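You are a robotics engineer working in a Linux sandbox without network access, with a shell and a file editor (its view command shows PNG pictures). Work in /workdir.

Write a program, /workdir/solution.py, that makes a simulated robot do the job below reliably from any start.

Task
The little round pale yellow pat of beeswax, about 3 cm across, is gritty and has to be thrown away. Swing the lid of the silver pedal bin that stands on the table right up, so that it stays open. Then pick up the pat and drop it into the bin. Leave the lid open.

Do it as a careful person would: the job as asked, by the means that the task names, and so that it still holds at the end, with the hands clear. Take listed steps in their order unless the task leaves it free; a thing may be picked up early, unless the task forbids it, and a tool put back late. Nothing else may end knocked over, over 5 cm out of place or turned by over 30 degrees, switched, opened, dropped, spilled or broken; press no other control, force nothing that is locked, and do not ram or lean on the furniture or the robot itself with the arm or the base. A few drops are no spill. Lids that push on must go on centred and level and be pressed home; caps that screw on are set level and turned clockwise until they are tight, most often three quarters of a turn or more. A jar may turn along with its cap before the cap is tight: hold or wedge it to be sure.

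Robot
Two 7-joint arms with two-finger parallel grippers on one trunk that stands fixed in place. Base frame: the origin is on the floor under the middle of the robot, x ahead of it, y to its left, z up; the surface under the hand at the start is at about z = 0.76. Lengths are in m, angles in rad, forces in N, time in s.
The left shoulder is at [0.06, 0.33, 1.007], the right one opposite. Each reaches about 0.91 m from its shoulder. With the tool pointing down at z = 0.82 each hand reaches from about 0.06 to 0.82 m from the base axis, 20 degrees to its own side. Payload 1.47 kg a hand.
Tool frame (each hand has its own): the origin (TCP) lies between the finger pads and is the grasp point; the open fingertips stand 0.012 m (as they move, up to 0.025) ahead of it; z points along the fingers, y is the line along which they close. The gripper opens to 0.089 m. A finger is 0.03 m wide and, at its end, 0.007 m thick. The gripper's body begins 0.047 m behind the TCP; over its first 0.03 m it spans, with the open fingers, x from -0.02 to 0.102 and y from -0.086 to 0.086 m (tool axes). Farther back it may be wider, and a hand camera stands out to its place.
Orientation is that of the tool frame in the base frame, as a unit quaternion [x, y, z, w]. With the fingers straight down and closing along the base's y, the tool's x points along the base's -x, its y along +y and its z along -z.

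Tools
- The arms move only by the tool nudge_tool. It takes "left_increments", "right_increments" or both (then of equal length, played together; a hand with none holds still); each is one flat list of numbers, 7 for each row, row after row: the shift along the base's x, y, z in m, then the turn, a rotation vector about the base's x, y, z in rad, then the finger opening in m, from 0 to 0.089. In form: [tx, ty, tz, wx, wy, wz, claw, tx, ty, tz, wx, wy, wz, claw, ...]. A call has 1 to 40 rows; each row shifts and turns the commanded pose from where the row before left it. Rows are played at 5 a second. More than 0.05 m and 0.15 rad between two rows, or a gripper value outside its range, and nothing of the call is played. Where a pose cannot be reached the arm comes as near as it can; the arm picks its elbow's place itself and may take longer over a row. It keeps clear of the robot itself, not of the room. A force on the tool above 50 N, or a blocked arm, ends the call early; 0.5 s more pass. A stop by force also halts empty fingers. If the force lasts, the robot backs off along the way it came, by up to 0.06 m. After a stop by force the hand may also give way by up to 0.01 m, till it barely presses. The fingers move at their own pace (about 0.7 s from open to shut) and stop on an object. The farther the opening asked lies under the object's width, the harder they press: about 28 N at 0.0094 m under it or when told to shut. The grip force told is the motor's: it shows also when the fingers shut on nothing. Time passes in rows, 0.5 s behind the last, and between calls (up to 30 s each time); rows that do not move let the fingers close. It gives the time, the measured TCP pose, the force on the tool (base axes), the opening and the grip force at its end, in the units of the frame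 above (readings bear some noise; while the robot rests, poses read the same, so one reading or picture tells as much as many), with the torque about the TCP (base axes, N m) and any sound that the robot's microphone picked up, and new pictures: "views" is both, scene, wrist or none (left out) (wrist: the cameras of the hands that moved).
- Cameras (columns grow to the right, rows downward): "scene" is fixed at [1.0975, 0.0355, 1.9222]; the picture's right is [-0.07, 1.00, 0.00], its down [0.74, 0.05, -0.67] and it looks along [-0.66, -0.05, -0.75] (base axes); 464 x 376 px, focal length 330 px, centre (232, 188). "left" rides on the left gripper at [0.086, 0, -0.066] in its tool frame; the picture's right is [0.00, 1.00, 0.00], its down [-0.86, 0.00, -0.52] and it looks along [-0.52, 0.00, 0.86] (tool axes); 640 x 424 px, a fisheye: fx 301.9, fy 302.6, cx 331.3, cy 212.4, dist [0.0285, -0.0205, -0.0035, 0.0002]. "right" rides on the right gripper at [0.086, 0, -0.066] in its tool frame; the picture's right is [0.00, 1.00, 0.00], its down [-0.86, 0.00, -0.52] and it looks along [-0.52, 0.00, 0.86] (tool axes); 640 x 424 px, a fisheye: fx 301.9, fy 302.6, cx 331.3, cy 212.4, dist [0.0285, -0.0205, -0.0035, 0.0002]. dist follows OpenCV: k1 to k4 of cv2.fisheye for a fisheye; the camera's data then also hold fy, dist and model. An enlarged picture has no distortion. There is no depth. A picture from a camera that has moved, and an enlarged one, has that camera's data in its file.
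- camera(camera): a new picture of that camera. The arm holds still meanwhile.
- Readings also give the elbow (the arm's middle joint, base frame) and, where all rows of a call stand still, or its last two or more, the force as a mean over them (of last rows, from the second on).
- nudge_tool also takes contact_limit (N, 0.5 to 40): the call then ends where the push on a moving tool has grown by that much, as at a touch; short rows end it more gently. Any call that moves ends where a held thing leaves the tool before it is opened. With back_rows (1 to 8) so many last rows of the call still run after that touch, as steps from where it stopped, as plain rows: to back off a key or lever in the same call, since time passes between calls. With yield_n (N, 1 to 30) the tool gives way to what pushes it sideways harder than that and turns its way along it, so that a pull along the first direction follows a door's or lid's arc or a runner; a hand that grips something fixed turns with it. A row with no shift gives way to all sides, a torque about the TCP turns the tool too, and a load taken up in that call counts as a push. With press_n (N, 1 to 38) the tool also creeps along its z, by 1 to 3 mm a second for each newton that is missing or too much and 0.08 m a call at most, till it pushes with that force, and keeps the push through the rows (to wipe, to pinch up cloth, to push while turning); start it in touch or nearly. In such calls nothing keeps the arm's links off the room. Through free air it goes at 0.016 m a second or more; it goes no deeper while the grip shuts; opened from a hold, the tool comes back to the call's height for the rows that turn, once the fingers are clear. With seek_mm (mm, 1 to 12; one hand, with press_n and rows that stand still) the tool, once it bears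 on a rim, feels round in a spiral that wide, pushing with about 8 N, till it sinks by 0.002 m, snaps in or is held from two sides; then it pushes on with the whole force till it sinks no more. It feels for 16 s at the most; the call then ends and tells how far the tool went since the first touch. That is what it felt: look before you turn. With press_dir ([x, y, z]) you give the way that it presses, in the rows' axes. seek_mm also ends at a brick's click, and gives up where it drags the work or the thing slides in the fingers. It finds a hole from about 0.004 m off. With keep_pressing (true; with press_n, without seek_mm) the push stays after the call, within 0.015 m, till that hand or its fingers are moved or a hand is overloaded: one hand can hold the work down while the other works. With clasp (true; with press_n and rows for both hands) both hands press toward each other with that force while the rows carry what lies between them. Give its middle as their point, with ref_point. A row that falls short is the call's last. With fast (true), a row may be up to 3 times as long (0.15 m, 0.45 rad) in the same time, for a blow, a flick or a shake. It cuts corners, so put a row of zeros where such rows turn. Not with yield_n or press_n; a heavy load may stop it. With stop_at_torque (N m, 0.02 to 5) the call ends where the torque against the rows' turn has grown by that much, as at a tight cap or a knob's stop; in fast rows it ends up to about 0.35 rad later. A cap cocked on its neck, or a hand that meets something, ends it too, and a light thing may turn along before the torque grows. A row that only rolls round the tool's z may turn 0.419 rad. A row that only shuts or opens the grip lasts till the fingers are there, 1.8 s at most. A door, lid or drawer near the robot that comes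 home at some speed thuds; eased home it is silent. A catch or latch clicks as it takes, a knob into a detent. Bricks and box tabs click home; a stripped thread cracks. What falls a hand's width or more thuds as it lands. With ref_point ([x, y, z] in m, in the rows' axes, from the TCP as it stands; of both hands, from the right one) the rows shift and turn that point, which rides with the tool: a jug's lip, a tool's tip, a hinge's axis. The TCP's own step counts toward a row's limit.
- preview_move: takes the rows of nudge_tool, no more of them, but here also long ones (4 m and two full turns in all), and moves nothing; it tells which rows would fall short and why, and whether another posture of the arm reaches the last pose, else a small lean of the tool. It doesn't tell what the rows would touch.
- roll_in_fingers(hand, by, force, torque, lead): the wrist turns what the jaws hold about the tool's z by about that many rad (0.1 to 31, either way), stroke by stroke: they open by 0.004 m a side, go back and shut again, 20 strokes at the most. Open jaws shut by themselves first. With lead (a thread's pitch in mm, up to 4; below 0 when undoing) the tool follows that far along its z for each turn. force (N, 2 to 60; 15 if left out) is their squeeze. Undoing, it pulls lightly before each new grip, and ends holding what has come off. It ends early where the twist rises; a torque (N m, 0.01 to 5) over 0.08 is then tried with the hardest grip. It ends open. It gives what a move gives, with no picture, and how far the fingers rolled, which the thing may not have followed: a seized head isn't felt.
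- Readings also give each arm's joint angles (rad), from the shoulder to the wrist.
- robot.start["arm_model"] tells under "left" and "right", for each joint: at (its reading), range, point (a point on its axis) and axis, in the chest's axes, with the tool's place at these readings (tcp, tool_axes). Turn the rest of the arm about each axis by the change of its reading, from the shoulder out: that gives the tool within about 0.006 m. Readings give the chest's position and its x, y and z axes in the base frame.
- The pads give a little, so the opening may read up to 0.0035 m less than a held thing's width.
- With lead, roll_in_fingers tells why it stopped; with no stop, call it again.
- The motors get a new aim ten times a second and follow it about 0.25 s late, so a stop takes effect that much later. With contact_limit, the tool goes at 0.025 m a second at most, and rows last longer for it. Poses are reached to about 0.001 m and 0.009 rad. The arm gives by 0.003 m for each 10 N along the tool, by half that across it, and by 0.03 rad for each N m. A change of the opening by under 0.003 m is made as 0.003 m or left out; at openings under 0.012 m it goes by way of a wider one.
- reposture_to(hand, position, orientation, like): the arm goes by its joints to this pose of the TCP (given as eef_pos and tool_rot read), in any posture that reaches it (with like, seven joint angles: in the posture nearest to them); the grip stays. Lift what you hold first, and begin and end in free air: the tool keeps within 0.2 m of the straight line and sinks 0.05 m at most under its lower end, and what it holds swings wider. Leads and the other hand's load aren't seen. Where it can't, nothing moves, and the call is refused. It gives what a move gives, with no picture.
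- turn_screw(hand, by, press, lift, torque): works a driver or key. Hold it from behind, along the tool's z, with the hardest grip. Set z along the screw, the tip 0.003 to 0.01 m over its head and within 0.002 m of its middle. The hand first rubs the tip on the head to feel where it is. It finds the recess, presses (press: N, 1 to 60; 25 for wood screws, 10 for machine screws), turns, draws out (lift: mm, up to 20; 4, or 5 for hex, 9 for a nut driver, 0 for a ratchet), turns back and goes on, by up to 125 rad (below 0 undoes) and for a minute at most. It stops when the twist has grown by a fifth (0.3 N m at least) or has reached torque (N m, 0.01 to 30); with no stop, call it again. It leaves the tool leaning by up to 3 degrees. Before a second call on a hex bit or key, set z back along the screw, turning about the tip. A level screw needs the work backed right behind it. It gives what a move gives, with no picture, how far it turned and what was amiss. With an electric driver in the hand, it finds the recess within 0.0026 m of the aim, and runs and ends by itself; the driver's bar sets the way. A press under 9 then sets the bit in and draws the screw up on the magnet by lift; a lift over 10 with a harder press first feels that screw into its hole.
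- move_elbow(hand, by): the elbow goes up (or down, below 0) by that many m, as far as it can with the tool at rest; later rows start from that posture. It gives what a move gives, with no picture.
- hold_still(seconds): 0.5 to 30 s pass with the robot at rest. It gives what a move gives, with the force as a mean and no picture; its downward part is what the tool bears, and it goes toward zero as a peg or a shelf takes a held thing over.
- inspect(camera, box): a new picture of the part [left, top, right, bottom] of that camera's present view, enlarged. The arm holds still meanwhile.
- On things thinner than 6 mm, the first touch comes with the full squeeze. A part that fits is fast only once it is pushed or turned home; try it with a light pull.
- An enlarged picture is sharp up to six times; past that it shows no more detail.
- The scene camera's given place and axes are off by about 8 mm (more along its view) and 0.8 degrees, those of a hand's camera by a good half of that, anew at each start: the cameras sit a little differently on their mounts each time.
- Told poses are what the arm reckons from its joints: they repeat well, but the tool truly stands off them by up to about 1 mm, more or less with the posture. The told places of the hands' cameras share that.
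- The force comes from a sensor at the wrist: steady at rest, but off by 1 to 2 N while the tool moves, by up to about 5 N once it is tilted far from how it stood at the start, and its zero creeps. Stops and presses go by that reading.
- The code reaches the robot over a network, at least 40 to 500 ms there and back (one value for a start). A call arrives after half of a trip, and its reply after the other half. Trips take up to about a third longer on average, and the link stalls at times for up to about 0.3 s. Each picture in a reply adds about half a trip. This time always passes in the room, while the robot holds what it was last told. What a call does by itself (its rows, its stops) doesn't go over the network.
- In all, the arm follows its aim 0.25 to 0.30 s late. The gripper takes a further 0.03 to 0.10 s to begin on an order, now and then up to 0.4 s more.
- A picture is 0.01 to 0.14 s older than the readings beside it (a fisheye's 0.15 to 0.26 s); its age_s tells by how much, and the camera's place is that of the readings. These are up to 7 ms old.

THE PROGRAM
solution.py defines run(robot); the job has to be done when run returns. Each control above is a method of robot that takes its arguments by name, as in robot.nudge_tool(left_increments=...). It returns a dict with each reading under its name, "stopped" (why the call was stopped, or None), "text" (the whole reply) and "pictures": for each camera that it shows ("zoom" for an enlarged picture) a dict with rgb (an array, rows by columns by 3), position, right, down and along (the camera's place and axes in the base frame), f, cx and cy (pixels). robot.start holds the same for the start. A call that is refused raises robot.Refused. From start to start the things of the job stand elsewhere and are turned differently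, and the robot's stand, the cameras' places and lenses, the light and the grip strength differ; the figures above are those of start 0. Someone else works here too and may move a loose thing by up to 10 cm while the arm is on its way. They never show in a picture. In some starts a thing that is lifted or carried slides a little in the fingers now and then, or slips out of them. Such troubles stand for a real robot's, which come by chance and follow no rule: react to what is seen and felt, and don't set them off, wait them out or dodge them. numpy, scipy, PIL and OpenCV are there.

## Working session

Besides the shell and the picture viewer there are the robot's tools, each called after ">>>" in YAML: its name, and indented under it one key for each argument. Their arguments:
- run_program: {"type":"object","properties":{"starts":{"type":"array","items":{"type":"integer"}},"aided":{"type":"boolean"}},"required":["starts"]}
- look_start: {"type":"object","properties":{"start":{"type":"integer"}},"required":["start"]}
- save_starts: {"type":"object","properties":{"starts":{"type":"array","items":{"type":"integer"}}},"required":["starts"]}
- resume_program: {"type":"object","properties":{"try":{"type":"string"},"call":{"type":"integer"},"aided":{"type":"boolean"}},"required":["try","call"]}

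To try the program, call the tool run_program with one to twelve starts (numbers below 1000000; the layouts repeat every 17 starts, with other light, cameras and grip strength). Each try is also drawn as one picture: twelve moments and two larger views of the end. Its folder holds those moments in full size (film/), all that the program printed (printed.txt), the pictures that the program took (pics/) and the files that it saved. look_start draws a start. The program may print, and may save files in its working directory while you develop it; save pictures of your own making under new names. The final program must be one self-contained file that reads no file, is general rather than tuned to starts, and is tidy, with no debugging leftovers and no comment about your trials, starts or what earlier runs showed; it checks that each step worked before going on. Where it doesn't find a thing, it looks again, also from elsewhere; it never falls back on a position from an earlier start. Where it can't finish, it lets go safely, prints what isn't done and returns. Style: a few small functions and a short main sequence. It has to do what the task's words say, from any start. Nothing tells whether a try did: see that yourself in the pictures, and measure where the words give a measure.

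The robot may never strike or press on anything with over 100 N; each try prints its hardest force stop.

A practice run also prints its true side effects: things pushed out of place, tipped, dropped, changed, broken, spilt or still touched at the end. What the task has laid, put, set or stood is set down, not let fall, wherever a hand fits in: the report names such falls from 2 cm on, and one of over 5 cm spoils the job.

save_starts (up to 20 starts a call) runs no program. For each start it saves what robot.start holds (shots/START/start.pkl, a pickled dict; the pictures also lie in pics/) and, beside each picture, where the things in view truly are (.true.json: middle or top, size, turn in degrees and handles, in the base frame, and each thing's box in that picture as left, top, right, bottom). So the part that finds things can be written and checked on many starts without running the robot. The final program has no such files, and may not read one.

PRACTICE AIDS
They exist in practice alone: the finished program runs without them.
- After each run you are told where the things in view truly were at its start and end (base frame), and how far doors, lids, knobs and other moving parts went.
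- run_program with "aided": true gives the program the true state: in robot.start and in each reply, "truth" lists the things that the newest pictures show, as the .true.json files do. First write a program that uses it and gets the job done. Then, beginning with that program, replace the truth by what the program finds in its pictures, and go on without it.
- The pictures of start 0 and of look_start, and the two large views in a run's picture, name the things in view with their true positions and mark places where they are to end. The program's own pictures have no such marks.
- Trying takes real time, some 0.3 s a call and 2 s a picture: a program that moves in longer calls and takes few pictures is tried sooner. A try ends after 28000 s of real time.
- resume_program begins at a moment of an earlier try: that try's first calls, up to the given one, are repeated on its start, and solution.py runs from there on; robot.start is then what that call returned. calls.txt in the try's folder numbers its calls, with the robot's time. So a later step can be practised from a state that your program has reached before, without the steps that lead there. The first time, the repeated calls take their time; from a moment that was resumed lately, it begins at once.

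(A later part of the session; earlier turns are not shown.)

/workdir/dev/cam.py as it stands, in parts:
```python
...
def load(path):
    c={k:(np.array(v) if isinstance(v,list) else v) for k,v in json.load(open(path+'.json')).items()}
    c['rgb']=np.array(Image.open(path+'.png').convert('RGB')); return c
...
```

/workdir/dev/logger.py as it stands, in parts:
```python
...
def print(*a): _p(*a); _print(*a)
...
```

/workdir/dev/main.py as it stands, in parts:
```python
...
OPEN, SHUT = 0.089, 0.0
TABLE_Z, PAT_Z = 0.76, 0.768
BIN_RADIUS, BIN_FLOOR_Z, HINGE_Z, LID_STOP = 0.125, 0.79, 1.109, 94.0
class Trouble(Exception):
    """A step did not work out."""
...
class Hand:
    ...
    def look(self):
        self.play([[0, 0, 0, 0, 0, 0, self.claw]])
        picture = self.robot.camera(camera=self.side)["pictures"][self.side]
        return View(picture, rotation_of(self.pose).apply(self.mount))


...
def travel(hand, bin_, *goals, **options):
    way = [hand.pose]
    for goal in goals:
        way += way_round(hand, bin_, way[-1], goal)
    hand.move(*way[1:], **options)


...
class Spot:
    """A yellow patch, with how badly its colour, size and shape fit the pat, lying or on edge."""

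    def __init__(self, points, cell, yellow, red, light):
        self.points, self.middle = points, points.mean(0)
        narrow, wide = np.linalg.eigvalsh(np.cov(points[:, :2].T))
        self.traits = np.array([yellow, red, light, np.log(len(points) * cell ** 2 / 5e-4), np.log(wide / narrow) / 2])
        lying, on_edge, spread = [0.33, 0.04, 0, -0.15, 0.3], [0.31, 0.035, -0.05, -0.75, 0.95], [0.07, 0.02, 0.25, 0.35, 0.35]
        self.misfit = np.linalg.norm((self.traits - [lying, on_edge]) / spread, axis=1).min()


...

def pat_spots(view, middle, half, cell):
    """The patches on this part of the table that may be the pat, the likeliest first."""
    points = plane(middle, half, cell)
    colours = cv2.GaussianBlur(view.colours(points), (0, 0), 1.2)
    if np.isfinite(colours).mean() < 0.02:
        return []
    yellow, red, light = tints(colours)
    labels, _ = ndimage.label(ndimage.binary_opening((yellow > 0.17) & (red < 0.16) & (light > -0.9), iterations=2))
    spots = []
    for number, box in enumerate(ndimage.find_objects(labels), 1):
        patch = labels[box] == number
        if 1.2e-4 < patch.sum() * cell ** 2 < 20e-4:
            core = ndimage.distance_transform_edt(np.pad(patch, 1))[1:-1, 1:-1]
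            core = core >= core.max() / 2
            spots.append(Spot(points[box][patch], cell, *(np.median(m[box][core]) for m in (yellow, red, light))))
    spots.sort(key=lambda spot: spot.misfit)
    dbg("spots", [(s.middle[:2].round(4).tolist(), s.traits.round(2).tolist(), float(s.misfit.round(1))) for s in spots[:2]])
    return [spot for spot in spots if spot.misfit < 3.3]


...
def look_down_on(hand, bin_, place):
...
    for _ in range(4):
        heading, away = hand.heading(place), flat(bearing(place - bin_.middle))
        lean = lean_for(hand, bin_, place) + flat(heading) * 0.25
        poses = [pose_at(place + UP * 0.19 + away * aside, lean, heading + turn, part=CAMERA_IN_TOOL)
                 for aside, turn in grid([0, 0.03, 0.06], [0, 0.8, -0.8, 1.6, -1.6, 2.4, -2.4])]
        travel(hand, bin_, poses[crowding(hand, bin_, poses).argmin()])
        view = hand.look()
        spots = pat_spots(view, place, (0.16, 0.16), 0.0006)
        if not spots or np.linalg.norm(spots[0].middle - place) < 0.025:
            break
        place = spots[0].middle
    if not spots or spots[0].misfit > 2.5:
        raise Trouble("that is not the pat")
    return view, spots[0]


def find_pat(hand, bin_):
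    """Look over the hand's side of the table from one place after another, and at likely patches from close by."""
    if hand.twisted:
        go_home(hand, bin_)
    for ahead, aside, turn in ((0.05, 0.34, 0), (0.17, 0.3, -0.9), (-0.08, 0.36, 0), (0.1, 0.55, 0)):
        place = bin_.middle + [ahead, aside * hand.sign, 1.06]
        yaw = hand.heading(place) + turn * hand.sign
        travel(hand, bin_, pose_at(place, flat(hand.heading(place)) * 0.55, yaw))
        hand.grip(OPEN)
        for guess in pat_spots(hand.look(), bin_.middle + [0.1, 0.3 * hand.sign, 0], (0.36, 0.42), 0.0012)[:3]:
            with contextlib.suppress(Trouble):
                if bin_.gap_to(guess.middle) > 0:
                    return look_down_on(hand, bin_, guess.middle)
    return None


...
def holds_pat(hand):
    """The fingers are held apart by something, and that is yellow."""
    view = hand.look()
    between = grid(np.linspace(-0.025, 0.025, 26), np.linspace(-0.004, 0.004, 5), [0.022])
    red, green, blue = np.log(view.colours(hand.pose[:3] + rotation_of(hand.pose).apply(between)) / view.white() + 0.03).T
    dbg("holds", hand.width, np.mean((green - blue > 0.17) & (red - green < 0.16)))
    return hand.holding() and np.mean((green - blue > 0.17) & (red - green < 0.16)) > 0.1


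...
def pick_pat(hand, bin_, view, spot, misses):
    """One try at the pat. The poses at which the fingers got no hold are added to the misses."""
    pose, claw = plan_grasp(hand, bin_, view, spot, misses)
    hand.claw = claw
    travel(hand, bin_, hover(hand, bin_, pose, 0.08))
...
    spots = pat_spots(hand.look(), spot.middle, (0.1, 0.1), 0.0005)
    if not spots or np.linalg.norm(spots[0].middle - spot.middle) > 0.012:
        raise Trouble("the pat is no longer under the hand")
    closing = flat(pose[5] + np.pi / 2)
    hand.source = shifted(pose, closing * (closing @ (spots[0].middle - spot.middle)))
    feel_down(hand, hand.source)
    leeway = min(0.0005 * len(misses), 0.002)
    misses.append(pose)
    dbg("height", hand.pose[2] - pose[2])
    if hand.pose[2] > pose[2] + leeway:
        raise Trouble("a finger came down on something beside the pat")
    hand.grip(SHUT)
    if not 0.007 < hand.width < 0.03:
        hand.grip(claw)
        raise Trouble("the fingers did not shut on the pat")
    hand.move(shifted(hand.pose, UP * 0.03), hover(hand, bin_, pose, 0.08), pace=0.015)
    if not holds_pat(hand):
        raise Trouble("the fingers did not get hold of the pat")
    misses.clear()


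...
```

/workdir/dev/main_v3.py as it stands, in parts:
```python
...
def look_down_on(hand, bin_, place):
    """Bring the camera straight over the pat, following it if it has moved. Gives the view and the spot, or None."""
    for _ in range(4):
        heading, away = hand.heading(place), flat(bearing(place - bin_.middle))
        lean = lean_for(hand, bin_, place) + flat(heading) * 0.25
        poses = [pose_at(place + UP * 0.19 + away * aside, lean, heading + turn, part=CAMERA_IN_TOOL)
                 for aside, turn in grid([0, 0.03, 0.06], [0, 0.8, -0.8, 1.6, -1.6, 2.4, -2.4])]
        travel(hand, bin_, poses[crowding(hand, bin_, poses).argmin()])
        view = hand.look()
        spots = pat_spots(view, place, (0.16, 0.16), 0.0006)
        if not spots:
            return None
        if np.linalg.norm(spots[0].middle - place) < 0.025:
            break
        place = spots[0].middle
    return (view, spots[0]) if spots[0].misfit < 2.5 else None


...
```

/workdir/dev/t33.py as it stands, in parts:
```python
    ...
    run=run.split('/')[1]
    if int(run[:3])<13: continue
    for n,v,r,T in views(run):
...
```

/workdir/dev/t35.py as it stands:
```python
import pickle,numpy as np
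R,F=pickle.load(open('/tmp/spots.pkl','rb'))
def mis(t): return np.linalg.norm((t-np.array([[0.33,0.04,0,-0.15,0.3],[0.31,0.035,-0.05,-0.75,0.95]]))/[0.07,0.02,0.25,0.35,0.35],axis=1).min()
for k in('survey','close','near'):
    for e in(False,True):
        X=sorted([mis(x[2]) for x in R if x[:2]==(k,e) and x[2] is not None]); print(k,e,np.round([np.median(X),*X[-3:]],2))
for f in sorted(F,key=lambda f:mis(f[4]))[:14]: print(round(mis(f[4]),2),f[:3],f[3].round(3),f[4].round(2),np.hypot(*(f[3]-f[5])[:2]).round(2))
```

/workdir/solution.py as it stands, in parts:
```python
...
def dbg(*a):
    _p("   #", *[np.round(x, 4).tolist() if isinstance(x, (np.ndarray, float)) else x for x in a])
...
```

```bash
cd /workdir && export MALLOC_MMAP_THRESHOLD_=1000000000 MALLOC_TRIM_THRESHOLD_=1000000000 OMP_NUM_THREADS=1 && sed -i "s/if int(run\[:3\])<13: continue/if int(run[:3])<9: continue/" dev/t33.py && python dev/t33.py >/dev/null && sed -i 's/^def mis.*/def mis(t): return np.linalg.norm((t-np.array([[0.35,0.04,-0.15,-0.1,0.3],[0.31,0.035,-0.1,-0.7,1.0]]))\/[0.06,0.02,0.35,0.35,0.35],axis=1).min()/' dev/t35.py && python dev/t35.py | grep -v 016_start124; python - <<'E'
import pickle
R,F=pickle.load(open('/tmp/spots.pkl','rb'))
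from collections import Counter
print([(x[3],x[4]) for x in R if x[0]=='survey' and x[2] is None and x[3][:3] in('013','014')])
E
```

```text
survey False [0.84 2.79 2.84 3.37]
survey True [1.17 1.82 1.92 2.07]
close False [0.61 1.3  1.31 1.33]
close True [0.88 1.62 1.65 1.67]
near False [0.86 2.6  2.64 3.07]
near True [1.19 3.04 3.13 3.14]
2.77 ('survey', '012_start13', 167) [0.741 0.555 0.768] [ 0.22  0.04 -0.22 -1.19  0.35] 0.72
2.94 ('survey', '011_start6', 59) [ 0.83  -0.206  0.768] [ 0.33  0.08 -0.34 -0.53  1.47] 0.3
2.95 ('survey', '009_start1', 92) [0.813 0.482 0.768] [ 0.19  0.05 -0.3  -1.38  0.74] 0.66
3.01 ('survey', '012_start13', 196) [0.741 0.554 0.768] [ 0.22  0.05 -0.23 -1.25  0.34] 0.72
3.16 ('survey', '012_start5', 29) [ 0.617 -0.198  0.768] [ 0.21  0.08 -0.55  0.01  0.44] 0.16
3.25 ('survey', '012_start5', 123) [ 0.619 -0.197  0.768] [ 0.22  0.08 -0.54  0.03  0.51] 0.16
[]
```

```bash
cd /workdir && python - <<'E'
s=open('dev/main.py').read()
def rep(a,b):
    global s
    assert s.count(a)==1,a
    s=s.replace(a,b)
rep('''        self.traits = np.array([yellow, red, light, np.log(len(points) * cell ** 2 / 5e-4), np.log(wide / narrow) / 2])
        lying, on_edge, spread = [0.33, 0.04, 0, -0.15, 0.3], [0.31, 0.035, -0.05, -0.75, 0.95], [0.07, 0.02, 0.25, 0.35, 0.35]
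        self.misfit = np.linalg.norm((self.traits - [lying, on_edge]) / spread, axis=1).min()
''','''        size, length = np.log(len(points) * cell ** 2 / PAT_AREA), np.log(wide / narrow) / 2
        self.traits = np.array([yellow, red, light, size, length])
        self.misfit = np.linalg.norm((self.traits - [self.LYING, self.ON_EDGE]) / self.SPREAD, axis=1).min()
''')
rep('''lying or on edge."""

''','''lying or on edge."""

    LYING = (0.35, 0.04, -0.15, -0.1, 0.3)
    ON_EDGE = (0.31, 0.035, -0.1, -0.7, 1.0)
    SPREAD = (0.06, 0.02, 0.35, 0.35, 0.35)

''')
rep("TABLE_Z, PAT_Z = 0.76, 0.768","TABLE_Z, PAT_Z, PAT_AREA = 0.76, 0.768, 5e-4")
rep("if 1.2e-4 < patch.sum() * cell ** 2 < 20e-4:","if PAT_AREA / 4 < patch.sum() * cell ** 2 < PAT_AREA * 4:")
rep("def pat_spots(view, middle, half, cell):","def pat_spots(view, middle, half, cell, misfit):")
rep("if spot.misfit < 3.3]","if spot.misfit < misfit]")
rep("pat_spots(view, place, (0.16, 0.16), 0.0006)","pat_spots(view, place, (0.16, 0.16), cell=0.0006, misfit=2.5)")
rep('''        if not spots or np.linalg.norm(spots[0].middle - place) < 0.025:
            break
        place = spots[0].middle
    if not spots or spots[0].misfit > 2.5:
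        raise Trouble("that is not the pat")
''','''        if not spots:
            raise Trouble("that is not the pat")
        if np.linalg.norm(spots[0].middle - place) < 0.025:
            break
        place = spots[0].middle
''')
rep('''        for guess in pat_spots(hand.look(), bin_.middle + [0.1, 0.3 * hand.sign, 0], (0.36, 0.42), 0.0012)[:3]:
''','''        side = bin_.middle + [0.1, 0.3 * hand.sign, 0]
        for guess in pat_spots(hand.look(), side, (0.36, 0.42), cell=0.0012, misfit=3.1)[:3]:
''')
rep("pat_spots(hand.look(), spot.middle, (0.1, 0.1), 0.0005)","pat_spots(hand.look(), spot.middle, (0.1, 0.1), cell=0.0005, misfit=4)")
s=s.replace("(green - blue > 0.17) & (red - green < 0.16)","(green - blue > 0.11) & (red - green < 0.16)")
rep('''    leeway = min(0.0005 * len(misses), 0.002)
    misses.append(pose)
''','')
rep('''    hand.claw = claw
    travel(hand, bin_, hover''','''    hand.claw, leeway = claw, min(0.0005 * len(misses), 0.002)
    misses.append(pose)
    travel(hand, bin_, hover''')
open('dev/main.py','w').write(s)
E
cat > dev/build.py <<'E'
import re
s=open('/workdir/dev/main.py').read()
s=''.join(l for l in s.splitlines(True) if not l.lstrip().startswith('dbg('))
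assert 'dbg' not in s
open('/workdir/solution.py','w').write(s)
E
python dev/build.py && sed -n '395,720p' solution.py; awk 'length>120' solution.py | wc -l
```

```text
        hand.glide(pose(LID_STOP + 2, 0.243, 0, 75), pace=0.002, contact_limit=2.5)
        hand.move(pose(90, 0.235, -0.12, 75), pace=0.02)
        degrees = lid_angle(hand.look(), bin_)
        if not 0 < degrees < 88:
            break
    return degrees >= 88


def open_lid(hands, bin_):
    """Gives the bin as last seen, once its lid stays up."""
    for _ in range(4):
        bin_ = bin_ or locate_bin(hands)
        hand = hands[0] if bearing(-bin_.front) < -0.35 else hands[1]
        hand.grip(OPEN)
        hand.move(hook_pose(hand, bin_, 0, 0.31, 0.08, 55))
        bin_ = fit_bin([hand.look()], bin_.place, [0.018, 0.018, 0.12])
        is_up = bin_ and swing_lid(hand, bin_)
        hand.move(*[hook_pose(hand, bin_, 0, 0.31, 0.14, 50)] if bin_ else [], hand.rest)
        hand.grip(OPEN)
        if is_up:
            return bin_
        bin_ = None
    raise Trouble("the lid could not be swung up")


# ---------------------------------------------------------------- finding the pat

class Spot:
    """A yellow patch, with how badly its colour, size and shape fit the pat, lying or on edge."""

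    LYING = (0.35, 0.04, -0.15, -0.1, 0.3)
    ON_EDGE = (0.31, 0.035, -0.1, -0.7, 1.0)
    SPREAD = (0.06, 0.02, 0.35, 0.35, 0.35)

    def __init__(self, points, cell, yellow, red, light):
        self.points, self.middle = points, points.mean(0)
        narrow, wide = np.linalg.eigvalsh(np.cov(points[:, :2].T))
        size, length = np.log(len(points) * cell ** 2 / PAT_AREA), np.log(wide / narrow) / 2
        self.traits = np.array([yellow, red, light, size, length])
        self.misfit = np.linalg.norm((self.traits - [self.LYING, self.ON_EDGE]) / self.SPREAD, axis=1).min()


def tints(colours):
    """Yellowness, redness and lightness of each pixel, against the white of the table."""
    red, green, blue = np.moveaxis(np.log(np.nan_to_num(colours) + 5), -1, 0)
    maps = np.array([green - blue, red - green, green])
    seen = np.isfinite(colours[..., 0])
    bright = seen & (green > np.percentile(green[seen], 90) - 0.6)
    return maps - np.median(maps[:, bright], 1)[:, None, None]


def pat_spots(view, middle, half, cell, misfit):
    """The patches on this part of the table that may be the pat, the likeliest first."""
    points = plane(middle, half, cell)
    colours = cv2.GaussianBlur(view.colours(points), (0, 0), 1.2)
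    if np.isfinite(colours).mean() < 0.02:
        return []
    yellow, red, light = tints(colours)
    labels, _ = ndimage.label(ndimage.binary_opening((yellow > 0.17) & (red < 0.16) & (light > -0.9), iterations=2))
    spots = []
    for number, box in enumerate(ndimage.find_objects(labels), 1):
        patch = labels[box] == number
        if PAT_AREA / 4 < patch.sum() * cell ** 2 < PAT_AREA * 4:
            core = ndimage.distance_transform_edt(np.pad(patch, 1))[1:-1, 1:-1]
            core = core >= core.max() / 2
            spots.append(Spot(points[box][patch], cell, *(np.median(m[box][core]) for m in (yellow, red, light))))
    spots.sort(key=lambda spot: spot.misfit)
    return [spot for spot in spots if spot.misfit < misfit]


def lean_for(hand, bin_, place):
    """The least lean that brings the fingertips to a far place and keeps the wrist off a bin close by."""
    out, to_bin = place - hand.shoulder, (bin_.middle - place)[:2]
    distance, tips_to_wrist, arm = np.linalg.norm(out), 0.282, 0.64
    spread = np.arccos(np.clip((distance ** 2 + tips_to_wrist ** 2 - arm ** 2) / (2 * distance * tips_to_wrist), -1, 1))
    reach = max(np.arctan2(np.hypot(*out[:2]), -out[2]) - spread - 0.272, 0)
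    return flat(bearing(out)) * reach + flat(bearing(to_bin)) * np.interp(np.hypot(*to_bin), [0.135, 0.235], [0.45, 0])


def crowding(hand, bin_, poses):
    return 100 * np.maximum(0.02 - clearance(hand, bin_, np.array(poses)), 0)


def look_down_on(hand, bin_, place):
    """Bring the camera straight over the pat, following it if it has moved. Gives the view and the spot."""
    for _ in range(4):
        heading, away = hand.heading(place), flat(bearing(place - bin_.middle))
        lean = lean_for(hand, bin_, place) + flat(heading) * 0.25
        poses = [pose_at(place + UP * 0.19 + away * aside, lean, heading + turn, part=CAMERA_IN_TOOL)
                 for aside, turn in grid([0, 0.03, 0.06], [0, 0.8, -0.8, 1.6, -1.6, 2.4, -2.4])]
        travel(hand, bin_, poses[crowding(hand, bin_, poses).argmin()])
        view = hand.look()
        spots = pat_spots(view, place, (0.16, 0.16), cell=0.0006, misfit=2.5)
        if not spots:
            raise Trouble("that is not the pat")
        if np.linalg.norm(spots[0].middle - place) < 0.025:
            break
        place = spots[0].middle
    return view, spots[0]


def find_pat(hand, bin_):
    """Look over the hand's side of the table from one place after another, and at likely patches from close by."""
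    if hand.twisted:
        go_home(hand, bin_)
    for ahead, aside, turn in ((0.05, 0.34, 0), (0.17, 0.3, -0.9), (-0.08, 0.36, 0), (0.1, 0.55, 0)):
        place = bin_.middle + [ahead, aside * hand.sign, 1.06]
        yaw = hand.heading(place) + turn * hand.sign
        travel(hand, bin_, pose_at(place, flat(hand.heading(place)) * 0.55, yaw))
        hand.grip(OPEN)
        side = bin_.middle + [0.1, 0.3 * hand.sign, 0]
        for guess in pat_spots(hand.look(), side, (0.36, 0.42), cell=0.0012, misfit=3.1)[:3]:
            with contextlib.suppress(Trouble):
                if bin_.gap_to(guess.middle) > 0:
                    return look_down_on(hand, bin_, guess.middle)
    return None


# ---------------------------------------------------------------- throwing the pat away

def clutter_round(view, spot, cell=0.001, half=0.06):
    """A function of places near the pat: 0 on bare ground, 1 or more among the edges of other things."""
    points = plane(spot.middle, (half, half), cell)

    def cells(places):
        return np.moveaxis((places - points[0, 0])[..., :2] / cell, -1, 0)

    def edges(shade):
        shadow = ndimage.median(shade, np.minimum(distance.round().astype(int), 16), range(17))
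        return ndimage.gaussian_gradient_magnitude(shade - np.interp(distance, range(17), shadow), 1.2)

    off_pat = np.ones(points.shape[:2])
    off_pat[tuple(np.clip(cells(spot.points).round().astype(int), 0, len(points) - 1))] = 0
    distance = ndimage.gaussian_filter(ndimage.distance_transform_edt(off_pat), 1.5)
    shades, around = view.shades(points), 1.0 * (distance > 6)
    busy = np.interp(np.max([edges(shades[..., k]) for k in range(3)], 0), [0.006, 0.02, 0.2], [0, 1, 3]) * around
    clutter = np.mean([ndimage.gaussian_filter(busy, blur) / ndimage.gaussian_filter(around, blur).clip(0.2)
                       for blur in (4, 9)], 0)
    return lambda places: ndimage.map_coordinates(clutter, cells(places), order=1, mode="nearest")


def walls_round(view, spot):
    """A function of places near the pat: 0 well short of all long straight edges, 1 on one, more beyond it."""
    outward, distances = flat(np.radians(np.arange(0, 360, 5))), np.arange(0.004, 0.04, 0.001)
    lines = grid(distances, np.linspace(-0.036, 0.036, 37)) @ np.stack([outward, np.cross(UP, outward)], 1)
    shades = view.shades(spot.middle + lines).reshape(len(outward), len(distances), -1, 3)
    sharpness = np.abs(np.median(ndimage.gaussian_filter1d(shades, 1.2, axis=1, order=2), 2)).max(2)
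    strength = np.interp(sharpness, [0.012, 0.06], [0, 1])
    return lambda places: np.max(strength * (1 + ((outward @ (places - spot.middle).T).max(1)[:, None] - distances) / 0.02))


def plan_grasp(hand, bin_, view, spot, misses):
    """The pose and the opening that put the fingertips on the barest ground beside the pat."""
    clutter, walls, lean = clutter_round(view, spot), walls_round(view, spot), lean_for(hand, bin_, spot.middle)

    def option(turn, shift):
        yaw = hand.heading(spot.middle) + turn
        along, closing = flat(yaw), flat(yaw + np.pi / 2)
        span = (spot.points - spot.middle) @ closing
        width = np.ptp(span)
        middle = spot.middle + along * shift + closing * (span.max() + span.min()) / 2
        sides = np.outer([-1, 1], width / 2 + np.array([0.005, 0.012])).ravel()
        tips = middle + grid(np.linspace(-0.015, 0.015, 7), sides) @ [along, closing]
        tilt = (width / 2 + 0.01) * abs(lean @ closing)
        dip = 0.015 * abs(lean @ along) + tilt
        pose = pose_at(middle + UP * dip, lean, yaw, part=FINGERTIPS)
        tried = sum(np.exp(-(np.sin(yaw - old[5]) / 0.4) ** 2 - np.sum((pose - old)[:2] ** 2) / 0.008 ** 2) for old in misses)
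        obstacles = 4 * np.mean(clutter(tips) ** 2) + 3 * walls(tips) + tried
        lift = dip + tilt - shift * (lean @ along)
        poor_hold = 40 * width + 3000 * shift ** 2 + 8 * shift + (lift / 0.005) ** 2
        return obstacles + poor_hold + 0.005 * abs(turn), pose, width + 0.01

    costs, poses, claws = zip(*itertools.starmap(option, grid(np.linspace(-2.6, 2.6, 53), np.linspace(-0.014, 0.014, 15))))
    best = np.argmin(costs + crowding(hand, bin_, poses))
    return poses[best], claws[best]


def holds_pat(hand):
    """The fingers are held apart by something, and that is yellow."""
    view = hand.look()
    between = grid(np.linspace(-0.025, 0.025, 26), np.linspace(-0.004, 0.004, 5), [0.022])
    red, green, blue = np.log(view.colours(hand.pose[:3] + rotation_of(hand.pose).apply(between)) / view.white() + 0.03).T
    return hand.holding() and np.mean((green - blue > 0.11) & (red - green < 0.16)) > 0.1


def feel_down(hand, pose):
    """Lower the hand through this pose till it touches."""
    if not hand.glide(shifted(pose, UP * 0.012), pace=0.01, contact_limit=3):
        hand.glide(shifted(pose, UP * -0.012), pace=0.002, contact_limit=2)


def hover(hand, bin_, pose, height):
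    """The pose with the fingertips so much higher."""
    tips = pose[:3] + rotation_of(pose).apply(FINGERTIPS) + UP * height
    return pose_at(tips, lean_for(hand, bin_, tips), pose[5], part=FINGERTIPS)


def draw_from_wall(hand, bin_, spot):
    """Lay the shut fingertips on a pat that lies too near the bin to be gripped, and draw it away."""
    out = flat(bearing(spot.middle - bin_.middle))
    pose = pose_at(spot.middle + out * 0.001, -out * 0.7, bearing(out) - hand.sign * np.pi / 2, part=FINGERTIPS)
    hand.claw = SHUT
    travel(hand, bin_, shifted(pose, out * 0.04 + UP * 0.06))
    hand.move(shifted(pose, UP * 0.03), pace=0.015, contact_limit=4)
    feel_down(hand, pose)
    dwell, drawn = [hand.pose] * 8, shifted(hand.pose, (out + [0, hand.sign, 0]) * 0.025)
    hand.move(*dwell, drawn, pace=0.004, press_n=5, press_dir=[0, 0, -1])
    hand.move(shifted(hand.pose, UP * 0.08), pace=0.02)


def pick_pat(hand, bin_, view, spot, misses):
    """One try at the pat. The poses at which the fingers got no hold are added to the misses."""
    pose, claw = plan_grasp(hand, bin_, view, spot, misses)
    hand.claw, leeway = claw, min(0.0005 * len(misses), 0.002)
    misses.append(pose)
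    travel(hand, bin_, hover(hand, bin_, pose, 0.08))
    hand.move(shifted(pose, UP * 0.035), pace=0.015, contact_limit=5)
    spots = pat_spots(hand.look(), spot.middle, (0.1, 0.1), cell=0.0005, misfit=4)
    if not spots or np.linalg.norm(spots[0].middle - spot.middle) > 0.012:
        raise Trouble("the pat is no longer under the hand")
    closing = flat(pose[5] + np.pi / 2)
    hand.source = shifted(pose, closing * (closing @ (spots[0].middle - spot.middle)))
    feel_down(hand, hand.source)
    if hand.pose[2] > pose[2] + leeway:
        raise Trouble("a finger came down on something beside the pat")
    hand.grip(SHUT)
    if not 0.007 < hand.width < 0.03:
        hand.grip(claw)
        raise Trouble("the fingers did not shut on the pat")
    hand.move(shifted(hand.pose, UP * 0.03), hover(hand, bin_, pose, 0.08), pace=0.015)
    if not holds_pat(hand):
        raise Trouble("the fingers did not get hold of the pat")
    misses.clear()


def drop_pose(hand, bin_, place, lean):
    """The pose with the fingertips at this place, leaning along or toward the lid, camera uppermost."""
    inward = bearing(-bin_.front)
    heading = inward + np.clip(wrap(hand.heading(bin_.middle) - inward), -1.4, 1.4)
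    return pose_at(place, flat(heading) * lean, heading, part=FINGERTIPS)


def go_over_mouth(hand, bin_):
    """Keep low over the table till beside the bin, rise there, go over its rim and see where its mouth is."""
    beside, over = flat(1.35 * hand.sign) * 0.29, bin_.front * 0.02 + UP * 1.16
    way = [drop_pose(hand, bin_, bin_.middle + place, lean)
           for place, lean in ((beside + UP * 0.87, 0.6), (beside + UP * 1.15, 1.15), (over, 1.0), (over, 0.6))]
    travel(hand, bin_, *(way if hand.pose[2] < HINGE_Z else way[-1:]), pace=0.025)
    if not find_mouth(hand.look(), bin_):
        raise Trouble("the bin's open mouth is not under the hand")


def drop_pat(hand, bin_):
    """Open the fingers in the bin's mouth. True if they held the pat till then and it is heard to land."""
    low, high = (drop_pose(hand, bin_, bin_.middle + bin_.front * 0.02 + UP * z, 0.6) for z in (1.125, 1.16))
    hand.move(low, pace=0.015)
    held = hand.holding()
    hand.grip(OPEN)
    landed = held and "thud" in hand.heard
    hand.move(high)
    return landed


def pat_in_bin(hand, bin_):
    """A yellow patch shows on the black floor of the bin."""
    view, points = hand.look(), plane(bin_.middle, (0.11, 0.11), 0.002, BIN_FLOOR_Z)
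    red, green, blue = cv2.GaussianBlur(np.nan_to_num(view.colours(points)) / view.white(), (0, 0), 1.5).T
    inside = bin_.gap_to(points).T < -0.01
    yellow = inside & (green - blue > 0.025) & (green > 1.2 * blue) & (red < 1.3 * green)
    return yellow.sum() >= 20


def let_go(hand, bin_):
    """Put whatever the hand holds back where it came from, and lift the hand clear of the table."""
    if hand.holding():
        travel(hand, bin_, shifted(hand.source, UP * 0.03))
        feel_down(hand, hand.source)
        hand.grip(hand.width + 0.012)
    if hand.pose[2] < TABLE_Z + 0.1:
        hand.glide(shifted(hand.pose, UP * 0.03), hover(hand, bin_, hand.pose, TABLE_Z + 0.12 - hand.pose[2]), pace=0.02)


def carry_pat(hand, bin_):
    """True if the pat ends in the bin, be it dropped there or have it slipped in."""
    try:
        go_over_mouth(hand, bin_)
        return drop_pat(hand, bin_) or pat_in_bin(hand, bin_)
    except Trouble as trouble:
        if hand.holding() or hand.pose[2] < HINGE_Z:
            raise
        print(f"Looking into the bin: {trouble}")
    hand.grip(OPEN)
    go_over_mouth(hand, bin_)
    return pat_in_bin(hand, bin_)


def discard_pat(hand, bin_):
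    """True once the pat is in the bin; False if this hand does not find it or cannot bring it there."""
    misses = []
    for _ in range(15):
        try:
            sighting = find_pat(hand, bin_)
            if not sighting:
                return False
            view, spot = sighting
            if bin_.gap_to(spot.middle) < 0.04:
                draw_from_wall(hand, bin_, spot)
                continue
            pick_pat(hand, bin_, view, spot, misses)
            if carry_pat(hand, bin_):
                return True
        except Trouble as trouble:
            print(f"Trying again: {trouble}")
            let_go(hand, bin_)
    return False


def give_up(robot, hands, bin_):
    for hand in hands:
        with contextlib.suppress(Trouble, robot.Refused):
            let_go(hand, bin_)
            hand.glide(hand.rest, contact_limit=5)


def run(robot):
    hands = [Hand(robot, side) for side in ("left", "right")]
8
```

```bash
cd /workdir && wc -l dev/main.py solution.py && cat dev/build.py && sed -n 1,420p dev/main.py
```

```text
  747 dev/main.py
  737 solution.py
 1484 total
import re
s=open('/workdir/dev/main.py').read()
s=''.join(l for l in s.splitlines(True) if not l.lstrip().startswith('dbg('))
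assert 'dbg' not in s
open('/workdir/solution.py','w').write(s)
"""Swing up the lid of a pedal bin by its tab, then throw a pat of beeswax into the bin."""
import contextlib
import itertools

import cv2
import numpy as np
from scipy import ndimage
from scipy.spatial.transform import Rotation as Rot

UP = np.array([0.0, 0.0, 1.0])
FINGERS_DOWN = Rot.from_quat([1, 0, 0, 0])
CAMERA_IN_TOOL = np.array([0.086, 0.0, -0.066])
FINGERTIPS = np.array([0.0, 0.0, 0.025])
HAND_BALLS = np.array([(0, 0, 0.005, 0.02), (0, 0.035, -0.03, 0.03), (0, -0.035, -0.03, 0.03),
                       (0, 0.04, -0.07, 0.04), (0, -0.04, -0.07, 0.04), (0.08, 0, -0.07, 0.03),
                       (0, 0, -0.13, 0.055), (0, 0, -0.19, 0.05), (0, 0, -0.26, 0.05)])
OPEN, SHUT = 0.089, 0.0
TABLE_Z, PAT_Z, PAT_AREA = 0.76, 0.768, 5e-4
BIN_RADIUS, BIN_FLOOR_Z, HINGE_Z, LID_STOP = 0.125, 0.79, 1.109, 94.0


class Trouble(Exception):
    """A step did not work out."""


def flat(angle):
    return np.stack([np.cos(angle), np.sin(angle), np.zeros_like(angle, float)], -1)


def bearing(vector):
    return np.arctan2(vector[1], vector[0])


def wrap(angle):
    return (angle + np.pi) % (2 * np.pi) - np.pi


def grid(*axes):
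    return np.array(list(itertools.product(*axes)))


def maximise(score, guess, span, steps, rounds=4):
    """Grid search round a guess, finer in each round. Gives the best values and their score."""
    best, span, steps = np.array(guess, float), np.array(span, float), np.broadcast_to(steps, len(span))
    for _ in range(rounds):
        tries = best + grid(*[np.linspace(-s, s, n if s else 1) for s, n in zip(span, steps)])
        scores = np.concatenate([score(part) for part in np.array_split(tries, len(tries) // 300 + 1)])
        best, span, steps = tries[scores.argmax()], span * 3 / (steps - 1), np.full(len(span), 7)
    return best, scores.max()


# ---------------------------------------------------------------- cameras

class View:
    """A picture of a hand's fisheye camera."""

    def __init__(self, picture, shift=0.0):
        self.rgb = picture["rgb"].astype(np.float32)
        self.grey = cv2.GaussianBlur(self.rgb.mean(2), (0, 0), 0.8)
        self.position = np.array(picture["position"]) + shift
        self.axes = np.array([picture["right"], picture["down"], picture["along"]])
        self.focus, self.centre = (picture["f"], picture["fy"]), (picture["cx"], picture["cy"])
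        self.dist = [*picture["dist"][::-1], 1.0]

    def sample(self, image, points):
        """The image's values where these points of the room appear; nan outside the picture."""
        x, y, z = np.moveaxis((points - self.position) @ self.axes.T, -1, 0)
        off = np.hypot(x, y) + 1e-9
        angle = np.arctan2(off, z)
        scale = np.where(angle < 1.05, angle * np.polyval(self.dist, angle ** 2) / off, 1e3)
        pixels = [self.centre[1] + self.focus[1] * y * scale, self.centre[0] + self.focus[0] * x * scale]
        return ndimage.map_coordinates(image, pixels, order=1, cval=np.nan)

    def colours(self, points):
        return np.stack([self.sample(self.rgb[..., k], points) for k in range(3)], -1)

    def shades(self, points):
        return np.log(np.nan_to_num(self.colours(points), nan=128) + 20)

    def white(self):
        return np.median(self.rgb[self.grey > np.percentile(self.grey, 80)], 0)

    def contrast(self, dark, *light):
        """From -1 to 1: how much darker the first points look than all of the others."""
        inner = self.sample(self.grey, dark)
        outer = np.min([self.sample(self.grey, points) for points in light], 0)
        return np.nan_to_num(np.tanh(3 * (outer - inner) / (outer + inner + 20)))


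def plane(middle, half, cell, z=PAT_Z):
    """A level raster of points."""
    x, y = (np.arange(m - h, m + h, cell) for m, h in zip(middle, half))
    return np.stack(np.broadcast_arrays(x[:, None], y, z), -1)


def outline(edges, gap):
    """Points just inside and just outside of edges (from, to, outward, count), mirrored in y."""
    points = np.vstack([np.linspace(a, b, n) for a, b, _, n in edges])
    outward = np.vstack([[out] * n for _, _, out, n in edges]) * gap
    return [np.vstack([half, half * [1, -1, 1]]) for half in (points - outward, points + outward)]


def mount_error(picture, tcp, rotation, width):
    """How far the camera sits off its told place (tool axes), judged by the open fingers."""
    y = width / 2
    inside, outside = (tcp + rotation.apply(points) for points in outline([
        ((0.0157, y + 0.007, 0.010), (0.0157, y + 0.007, 0.0), (0, 1, 0), 5),
        ((0.0157, y + 0.006, 0.011), (0.0157, y + 0.002, 0.011), (0, 0, 1), 6),
        ((0.0107, y, 0.011), (-0.0093, y, 0.011), (0, -0.8, 0.6), 6),
        ((-0.0143, y, 0.005), (-0.0143, y, -0.02), (0, -1, 0), 6)], 0.0006))
    view = View(picture)

    def score(errors):
        shifts = rotation.apply(errors)[:, None]
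        step = view.sample(view.grey, outside - shifts) - view.sample(view.grey, inside - shifts)
        return np.nan_to_num(np.tanh(step / 90)).mean(1)

    return maximise(score, [0, 0, 0], [0.017] * 3, 27)[0]


# ---------------------------------------------------------------- hands

def rotation_of(pose):
    """A pose is x, y, z, the level vector by which the fingers lean from straight down, and the camera's bearing."""
    lean = pose[..., 3:] * [1, 1, 0]
    return Rot.from_rotvec(np.cross(lean, UP)) * Rot.from_rotvec(pose[..., 5:] * UP) * FINGERS_DOWN


def pose_at(place, lean=(0, 0), yaw=0.0, part=(0, 0, 0)):
    """The pose that brings a part of the tool (tool axes) to a place."""
    pose = np.array([*place, *lean[:2], yaw], float)
    pose[:3] -= rotation_of(pose).apply(part)
    return pose


def shifted(pose, shift):
    return pose + np.r_[shift, 0, 0, 0]


class Hand:
    def __init__(self, robot, side):
        self.robot, self.side, self.sign = robot, side, 1 if side == "left" else -1
        self.shoulder = np.array(robot.start["arm_model"][side]["point"][0]) + robot.start["chest position"]
        self.rest = pose_at([0.26, 0.47 * self.sign, 1.25], yaw=0.6 * self.sign)
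        self.claw, self.pose, self.source = OPEN, self.rest, None
        self.note(robot.start)
        picture = robot.start["pictures"][side]
        self.mount = mount_error(picture, self.pose[:3], rotation_of(self.pose), self.width)
        self.first_view = View(picture, rotation_of(self.pose).apply(self.mount))

    def heading(self, place):
        return bearing(place[:3] - self.shoulder)

    def note(self, reply):
        rotation = Rot.from_quat(reply[self.side + "_tool_rot"])
        along = rotation.apply(UP)
        lean = flat(bearing(along)) * np.arctan2(np.hypot(*along[:2]), -along[2])
        yaw = (rotation_of(np.r_[0, 0, 0, lean]).inv() * rotation).as_rotvec() @ -UP
        self.pose = pose_at(reply[self.side + "_eef_pos"], lean, yaw)
        self.width, self.heard = reply[self.side + "_width"], reply.get("heard") or ""
        self.twisted = np.abs(reply[self.side + "_joint angles"][:5:2]).max() > 1.2

    def straighten(self):
        """Go to the rest pose with the elbow up and no joint twisted."""
        like = [-self.sign * self.heading(self.rest), -0.6, 0, 1.8, 0, 2.0, 0]
        self.note(self.robot.reposture_to(hand=self.side, position=self.rest[:3].tolist(), like=like,
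                                          orientation=rotation_of(self.rest).as_quat().tolist()))

    def play(self, rows, **options):
        reply = self.robot.nudge_tool(**{self.side + "_increments": np.ravel(rows).tolist()}, views="none", **options)
        self.note(reply)
        return reply["stopped"]

    def glide(self, *goals, pace=0.035, **options):
        """Go through the goals. Gives what ended the move early, such as a touch, or None."""
        poses = [self.pose]
        for goal in goals:
            change = goal - poses[-1]
            count = max(np.linalg.norm(change[:3]) / pace, (np.hypot(*change[3:5]) + abs(change[5])) / 0.12)
            poses += list(np.linspace(poses[-1], goal, int(count) + 2)[1:])
        for first in range(0, len(poses) - 1, 32):
            part = poses[first:first + 33]
            rows = [[*(b - a)[:3], *(rotation_of(b) * rotation_of(a).inv()).as_rotvec(), self.claw]
                    for a, b in zip(part, part[1:])]
            stopped = self.play(rows, **options)
            if stopped or np.linalg.norm((self.pose - part[-1])[:3]) > 0.015:
                return stopped or "the place is out of reach"
        return None

    def move(self, *goals, **options):
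        hitch = self.glide(*goals, **options)
        if hitch:
            raise Trouble(f"the {self.side} hand stopped short: {hitch}")

    def grip(self, claw):
        self.claw = claw
        self.play([[0, 0, 0, 0, 0, 0, claw]] * 2)

    def holding(self):
        return self.claw == SHUT and self.width > 0.002

    def look(self):
        self.play([[0, 0, 0, 0, 0, 0, self.claw]])
        picture = self.robot.camera(camera=self.side)["pictures"][self.side]
        return View(picture, rotation_of(self.pose).apply(self.mount))


# ---------------------------------------------------------------- the bin

class Bin:
    """Its own axes: x from its middle toward the pedal, y across, z as in the base frame."""

    def __init__(self, *place):
        self.put(*place)

    def put(self, x, y, facing):
        self.place, self.middle, self.front = np.array([x, y, facing]), np.array([x, y, 0.0]), flat(facing)

    def gap_to(self, place):
        return np.linalg.norm((place - self.middle)[..., :2], axis=-1) - BIN_RADIUS

    def on_lid(self, degrees, out, above=0.0):
        """The point so far out from the hinge and above the lid, with the lid raised by that angle."""
        cos, sin = np.cos(np.radians(degrees)), np.sin(np.radians(degrees))
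        return (self.middle + self.front * (out * cos - above * sin - BIN_RADIUS)
                + UP * (HINGE_Z + out * sin + above * cos))


def placed(places, points):
    """Points in the bin's axes, put into the base frame for each (x, y, facing)."""
    x, y, facing = places.T[:, :, None]
    cos, sin = np.cos(facing), np.sin(facing)
    return np.stack([x + cos * points[:, 0] - sin * points[:, 1],
                     y + sin * points[:, 0] + cos * points[:, 1], 0 * x + points[:, 2]], -1)


def ring_score(view, places):
    """How well the black rings round the bin's top and foot show, on the side toward the camera."""
    toward = np.column_stack([places[:, :2], bearing((view.position[:2] - places[:, :2]).T)])
    arc = flat(np.linspace(-1.1, 1.1, 15))
    rings = [[(0.125, 1.1015), (0.127, 1.092), (0.123, 1.113)], [(0.125, 0.777), (0.123, 0.806), (0.140, 0.76)]]
    return np.mean([view.contrast(*[placed(toward, arc * r + UP * z) for r, z in ring]).mean(1) for ring in rings], 0)


def fittings_score(view, places):
    """How well the outlines of the black pedal and of the lid's black tab show."""
    pedal = outline([((0.177, 0.005, 0.802), (0.177, 0.036, 0.802), (1, 0, 0), 3),
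                     ((0.143, 0.047, 0.802), (0.167, 0.047, 0.802), (0, 1, 0), 3)], 0.005)
    tab = outline([((0.146, 0.004, 1.109), (0.146, 0.028, 1.109), (1, 0, 0), 3),
                   ((0.125, 0.004, 1.114), (0.121, 0.030, 1.114), (-1, 0, 0), 3),
                   ((0.134, 0.036, 1.111), (0.141, 0.035, 1.111), (0, 1, 0), 2)], 0.002)
    faces_camera = np.sum(flat(places[:, 2])[:, :2] * (view.position[:2] - places[:, :2]), 1) > 0.05
    return faces_camera * np.mean([view.contrast(*[placed(places, p) for p in part]).mean(1) for part in (pedal, tab)], 0)


def fit_bin(views, guess, span):
    """The shut bin within that span of a guess at its x, y and facing, or None."""
    def score(places):
        return np.sum([2 * ring_score(view, places) / len(views) + fittings_score(view, places) for view in views], 0)

    place, fit = maximise(score, guess, span, 15)
    dbg("bin", place, fit, [(ring_score(v, place[None])[0].round(2), fittings_score(v, place[None])[0].round(2)) for v in views])
    return Bin(*place) if fit > 0.62 else None


def find_bin(views):
    """The shut bin anywhere in front of the robot, or None."""
    place, _ = maximise(lambda p: sum(ring_score(view, p) for view in views), [0.6, 0, 0], [0.3, 0.5, 0], [76, 126, 2], 3)
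    place, _ = maximise(lambda p: sum(fittings_score(view, p) for view in views), place, [0.006, 0.006, np.pi], [5, 5, 121], 1)
    return fit_bin(views, place, [0.008, 0.008, 0.08])


def lid_angle(view, bin_):
    """How far up the lid stands (degrees), from the underside of its tab; 0 if that is not seen."""
    tab = outline([((0.271, 0.004, 0), (0.271, 0.028, 0), (1, 0, 0), 3),
                   ((0.250, 0.004, 0), (0.246, 0.030, 0), (-1, 0, 0), 3),
                   ((0.253, 0.037, 0), (0.265, 0.035, 0), (0, 1, 0), 3)], 0.003)
    across = np.cross(UP, bin_.front)

    def score(tries):
        degrees, aside = tries.T[:, :, None, None]
        return view.contrast(*[bin_.on_lid(degrees, p[:, :1]) + across * (p[:, 1:2] + aside) for p in tab]).mean(1)

    (degrees, _), fit = maximise(score, [80, 0], [25, 0.02], [51, 21], 2)
    dbg("lid", degrees, fit)
    return degrees if fit > 0.3 else 0.0


def find_mouth(view, bin_):
    """True if the bin's black mouth shows from above; if it has moved, the bin is taken to stand there."""
    circle = flat(np.linspace(0, 2 * np.pi, 24, endpoint=False))

    def score(places):
        outer, *inner = (placed(places, circle * r + UP * HINGE_Z) for r in (0.13, 0.112, 0.1, 0.05))
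        return np.mean([view.contrast(ring, outer) for ring in inner], (0, 2))

    place, fit = maximise(score, bin_.place, [0.12, 0.12, 0], [41, 41, 2], 2)
    dbg("mouth", place, fit)
    if fit > 0.35 and np.linalg.norm(place - bin_.place) > 0.025:
        bin_.put(*place)
    return fit > 0.35


def clearance(hand, bin_, poses):
    """For each pose, the least gap between the bin with its raised lid and balls that stand for hand and forearm."""
    points = poses[:, None, :3] + HAND_BALLS[:, :3] @ rotation_of(poses).inv().as_matrix()
    forearm = points[:, -1:] + (hand.shoulder + UP * 0.2 - points[:, -1:]) * [[0.15], [0.3], [0.45], [0.6]]
    points = np.concatenate([points, forearm], 1)
    body = np.hypot(np.maximum(bin_.gap_to(points), 0), np.maximum(points[..., 2] - HINGE_Z, 0))
    pedal = np.linalg.norm(points - (bin_.middle + bin_.front * 0.14 + UP * 0.79), axis=-1) - 0.055
    off_lid = points - bin_.on_lid(LID_STOP, 0.13, 0.018)
    normal = bin_.on_lid(LID_STOP, 0, 1) - bin_.on_lid(LID_STOP, 0)
    lid = np.hypot(np.maximum(np.linalg.norm(np.cross(off_lid, normal), axis=-1) - 0.13, 0),
                   np.maximum(np.abs(off_lid @ normal) - 0.02, 0))
    return (np.min([body, pedal, lid], 0) - [*HAND_BALLS[:, 3], 0.06, 0.06, 0.06, 0.06]).min(1)


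def way_round(hand, bin_, start, goal):
    """The poses of a short way to the goal that bends round the open bin."""
    blend = np.array([np.interp(np.linspace(0, 3, 19), range(4), weights) for weights in np.eye(4)]).T

    def corners(bends):
        return np.linspace(start, goal, 4) + np.pad(bends.reshape(-1, 2, 2), [(0, 0), (1, 1), (0, 4)])

    def gaps(bends):
        return clearance(hand, bin_, (blend @ corners(bends)).reshape(-1, 6)).reshape(len(bends), -1)

    def score(bends):
        strain = np.sum(np.diff(corners(bends), axis=1) ** 2, (1, 2))
        return -strain - 100 * np.sum(np.maximum(0.03 - gaps(bends), 0) ** 2, 1)

    bends = np.zeros(4)
    if gaps(bends[None]).min() < 0.03:
        bends, _ = maximise(score, bends, [0.15] * 4, 7, 3)
    gap = gaps(bends[None])[0]
    dbg("way", corners(bends)[0, 1:, :3].round(2), gap.min().round(3))
    if gap.min() < min(gap[0] - 0.005, 0):
        raise Trouble("there is no free way past the bin")
    return list(corners(bends)[0, 1:])


def travel(hand, bin_, *goals, **options):
    way = [hand.pose]
    for goal in goals:
        way += way_round(hand, bin_, way[-1], goal)
    hand.move(*way[1:], **options)


def go_home(hand, bin_):
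    """Take the hand to its rest, turned as it is if a joint is at its end, and untwist the arm there."""
    if hand.glide(*way_round(hand, bin_, hand.pose, hand.rest)):
        travel(hand, bin_, np.r_[hand.rest[:3], hand.pose[3:]])
    if hand.twisted:
        hand.straighten()


# ---------------------------------------------------------------- opening the lid

def locate_bin(hands):
    """Look for the shut bin with both hands' cameras, from one place after another."""
    for x, y in ((0.3, 0.38), (0.42, 0.42), (0.24, 0.5)):
        for hand in hands:
            hand.move(pose_at([x, y * hand.sign, 1.25], yaw=3.0 * hand.sign))
        bin_ = find_bin([hand.look() for hand in hands])
        for hand in hands:
            hand.move(hand.rest)
        if bin_:
            return bin_
    raise Trouble("the bin was not found")


def hook_pose(hand, bin_, degrees, out, above, tilt):
    """The pose, camera uppermost, with the fingertips' upper corner at this point of the lid's axes."""
    inward = bearing(-bin_.front)
    heading = inward + np.clip(wrap(hand.heading(bin_.middle) - inward), -0.3, 0.3)
    return pose_at(bin_.on_lid(degrees, out, above), flat(heading) * np.radians(tilt), heading,
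                   part=FINGERTIPS + [0.015, 0, 0])


def swing_lid(hand, bin_):
    """Put the shut fingertips under the tab, lead the lid up along its arc and ease it onto its stop.

    True if the lid is then seen to stay up by itself.
    """
    def pose(*where):
        return hook_pose(hand, bin_, *where)

    hand.grip(SHUT)
    hand.move(pose(0, 0.30, 0.03, 55))
    arc = [pose(d, np.interp(d, [4, 35], [0.26, 0.243]), 0, np.interp(d, [35, 85], [55, 75]))
           for d in (0, 4, *range(14, 86, 7))]
    hitch = (hand.glide(pose(0, 0.29, -0.025, 55), pose(0, 0.26, -0.025, 55), pace=0.01, contact_limit=4)
             or hand.glide(*arc, pace=0.012, contact_limit=10))
    if hitch:
        hand.glide(*[below for below in arc[::-1] if below[2] < hand.pose[2]], pace=0.012, contact_limit=10)
        hand.move(shifted(hand.pose, bin_.front * 0.06), pace=0.015)
        return False
    for _ in range(2):
        hand.glide(pose(LID_STOP + 2, 0.243, 0, 75), pace=0.002, contact_limit=2.5)
        hand.move(pose(90, 0.235, -0.12, 75), pace=0.02)
        degrees = lid_angle(hand.look(), bin_)
        if not 0 < degrees < 88:
            break
    return degrees >= 88


def open_lid(hands, bin_):
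    """Gives the bin as last seen, once its lid stays up."""
    for _ in range(4):
        bin_ = bin_ or locate_bin(hands)
        hand = hands[0] if bearing(-bin_.front) < -0.35 else hands[1]
        hand.grip(OPEN)
        hand.move(hook_pose(hand, bin_, 0, 0.31, 0.08, 55))
        bin_ = fit_bin([hand.look()], bin_.place, [0.018, 0.018, 0.12])
        is_up = bin_ and swing_lid(hand, bin_)
        hand.move(*[hook_pose(hand, bin_, 0, 0.31, 0.14, 50)] if bin_ else [], hand.rest)
        hand.grip(OPEN)
        if is_up:
            return bin_
        bin_ = None
```

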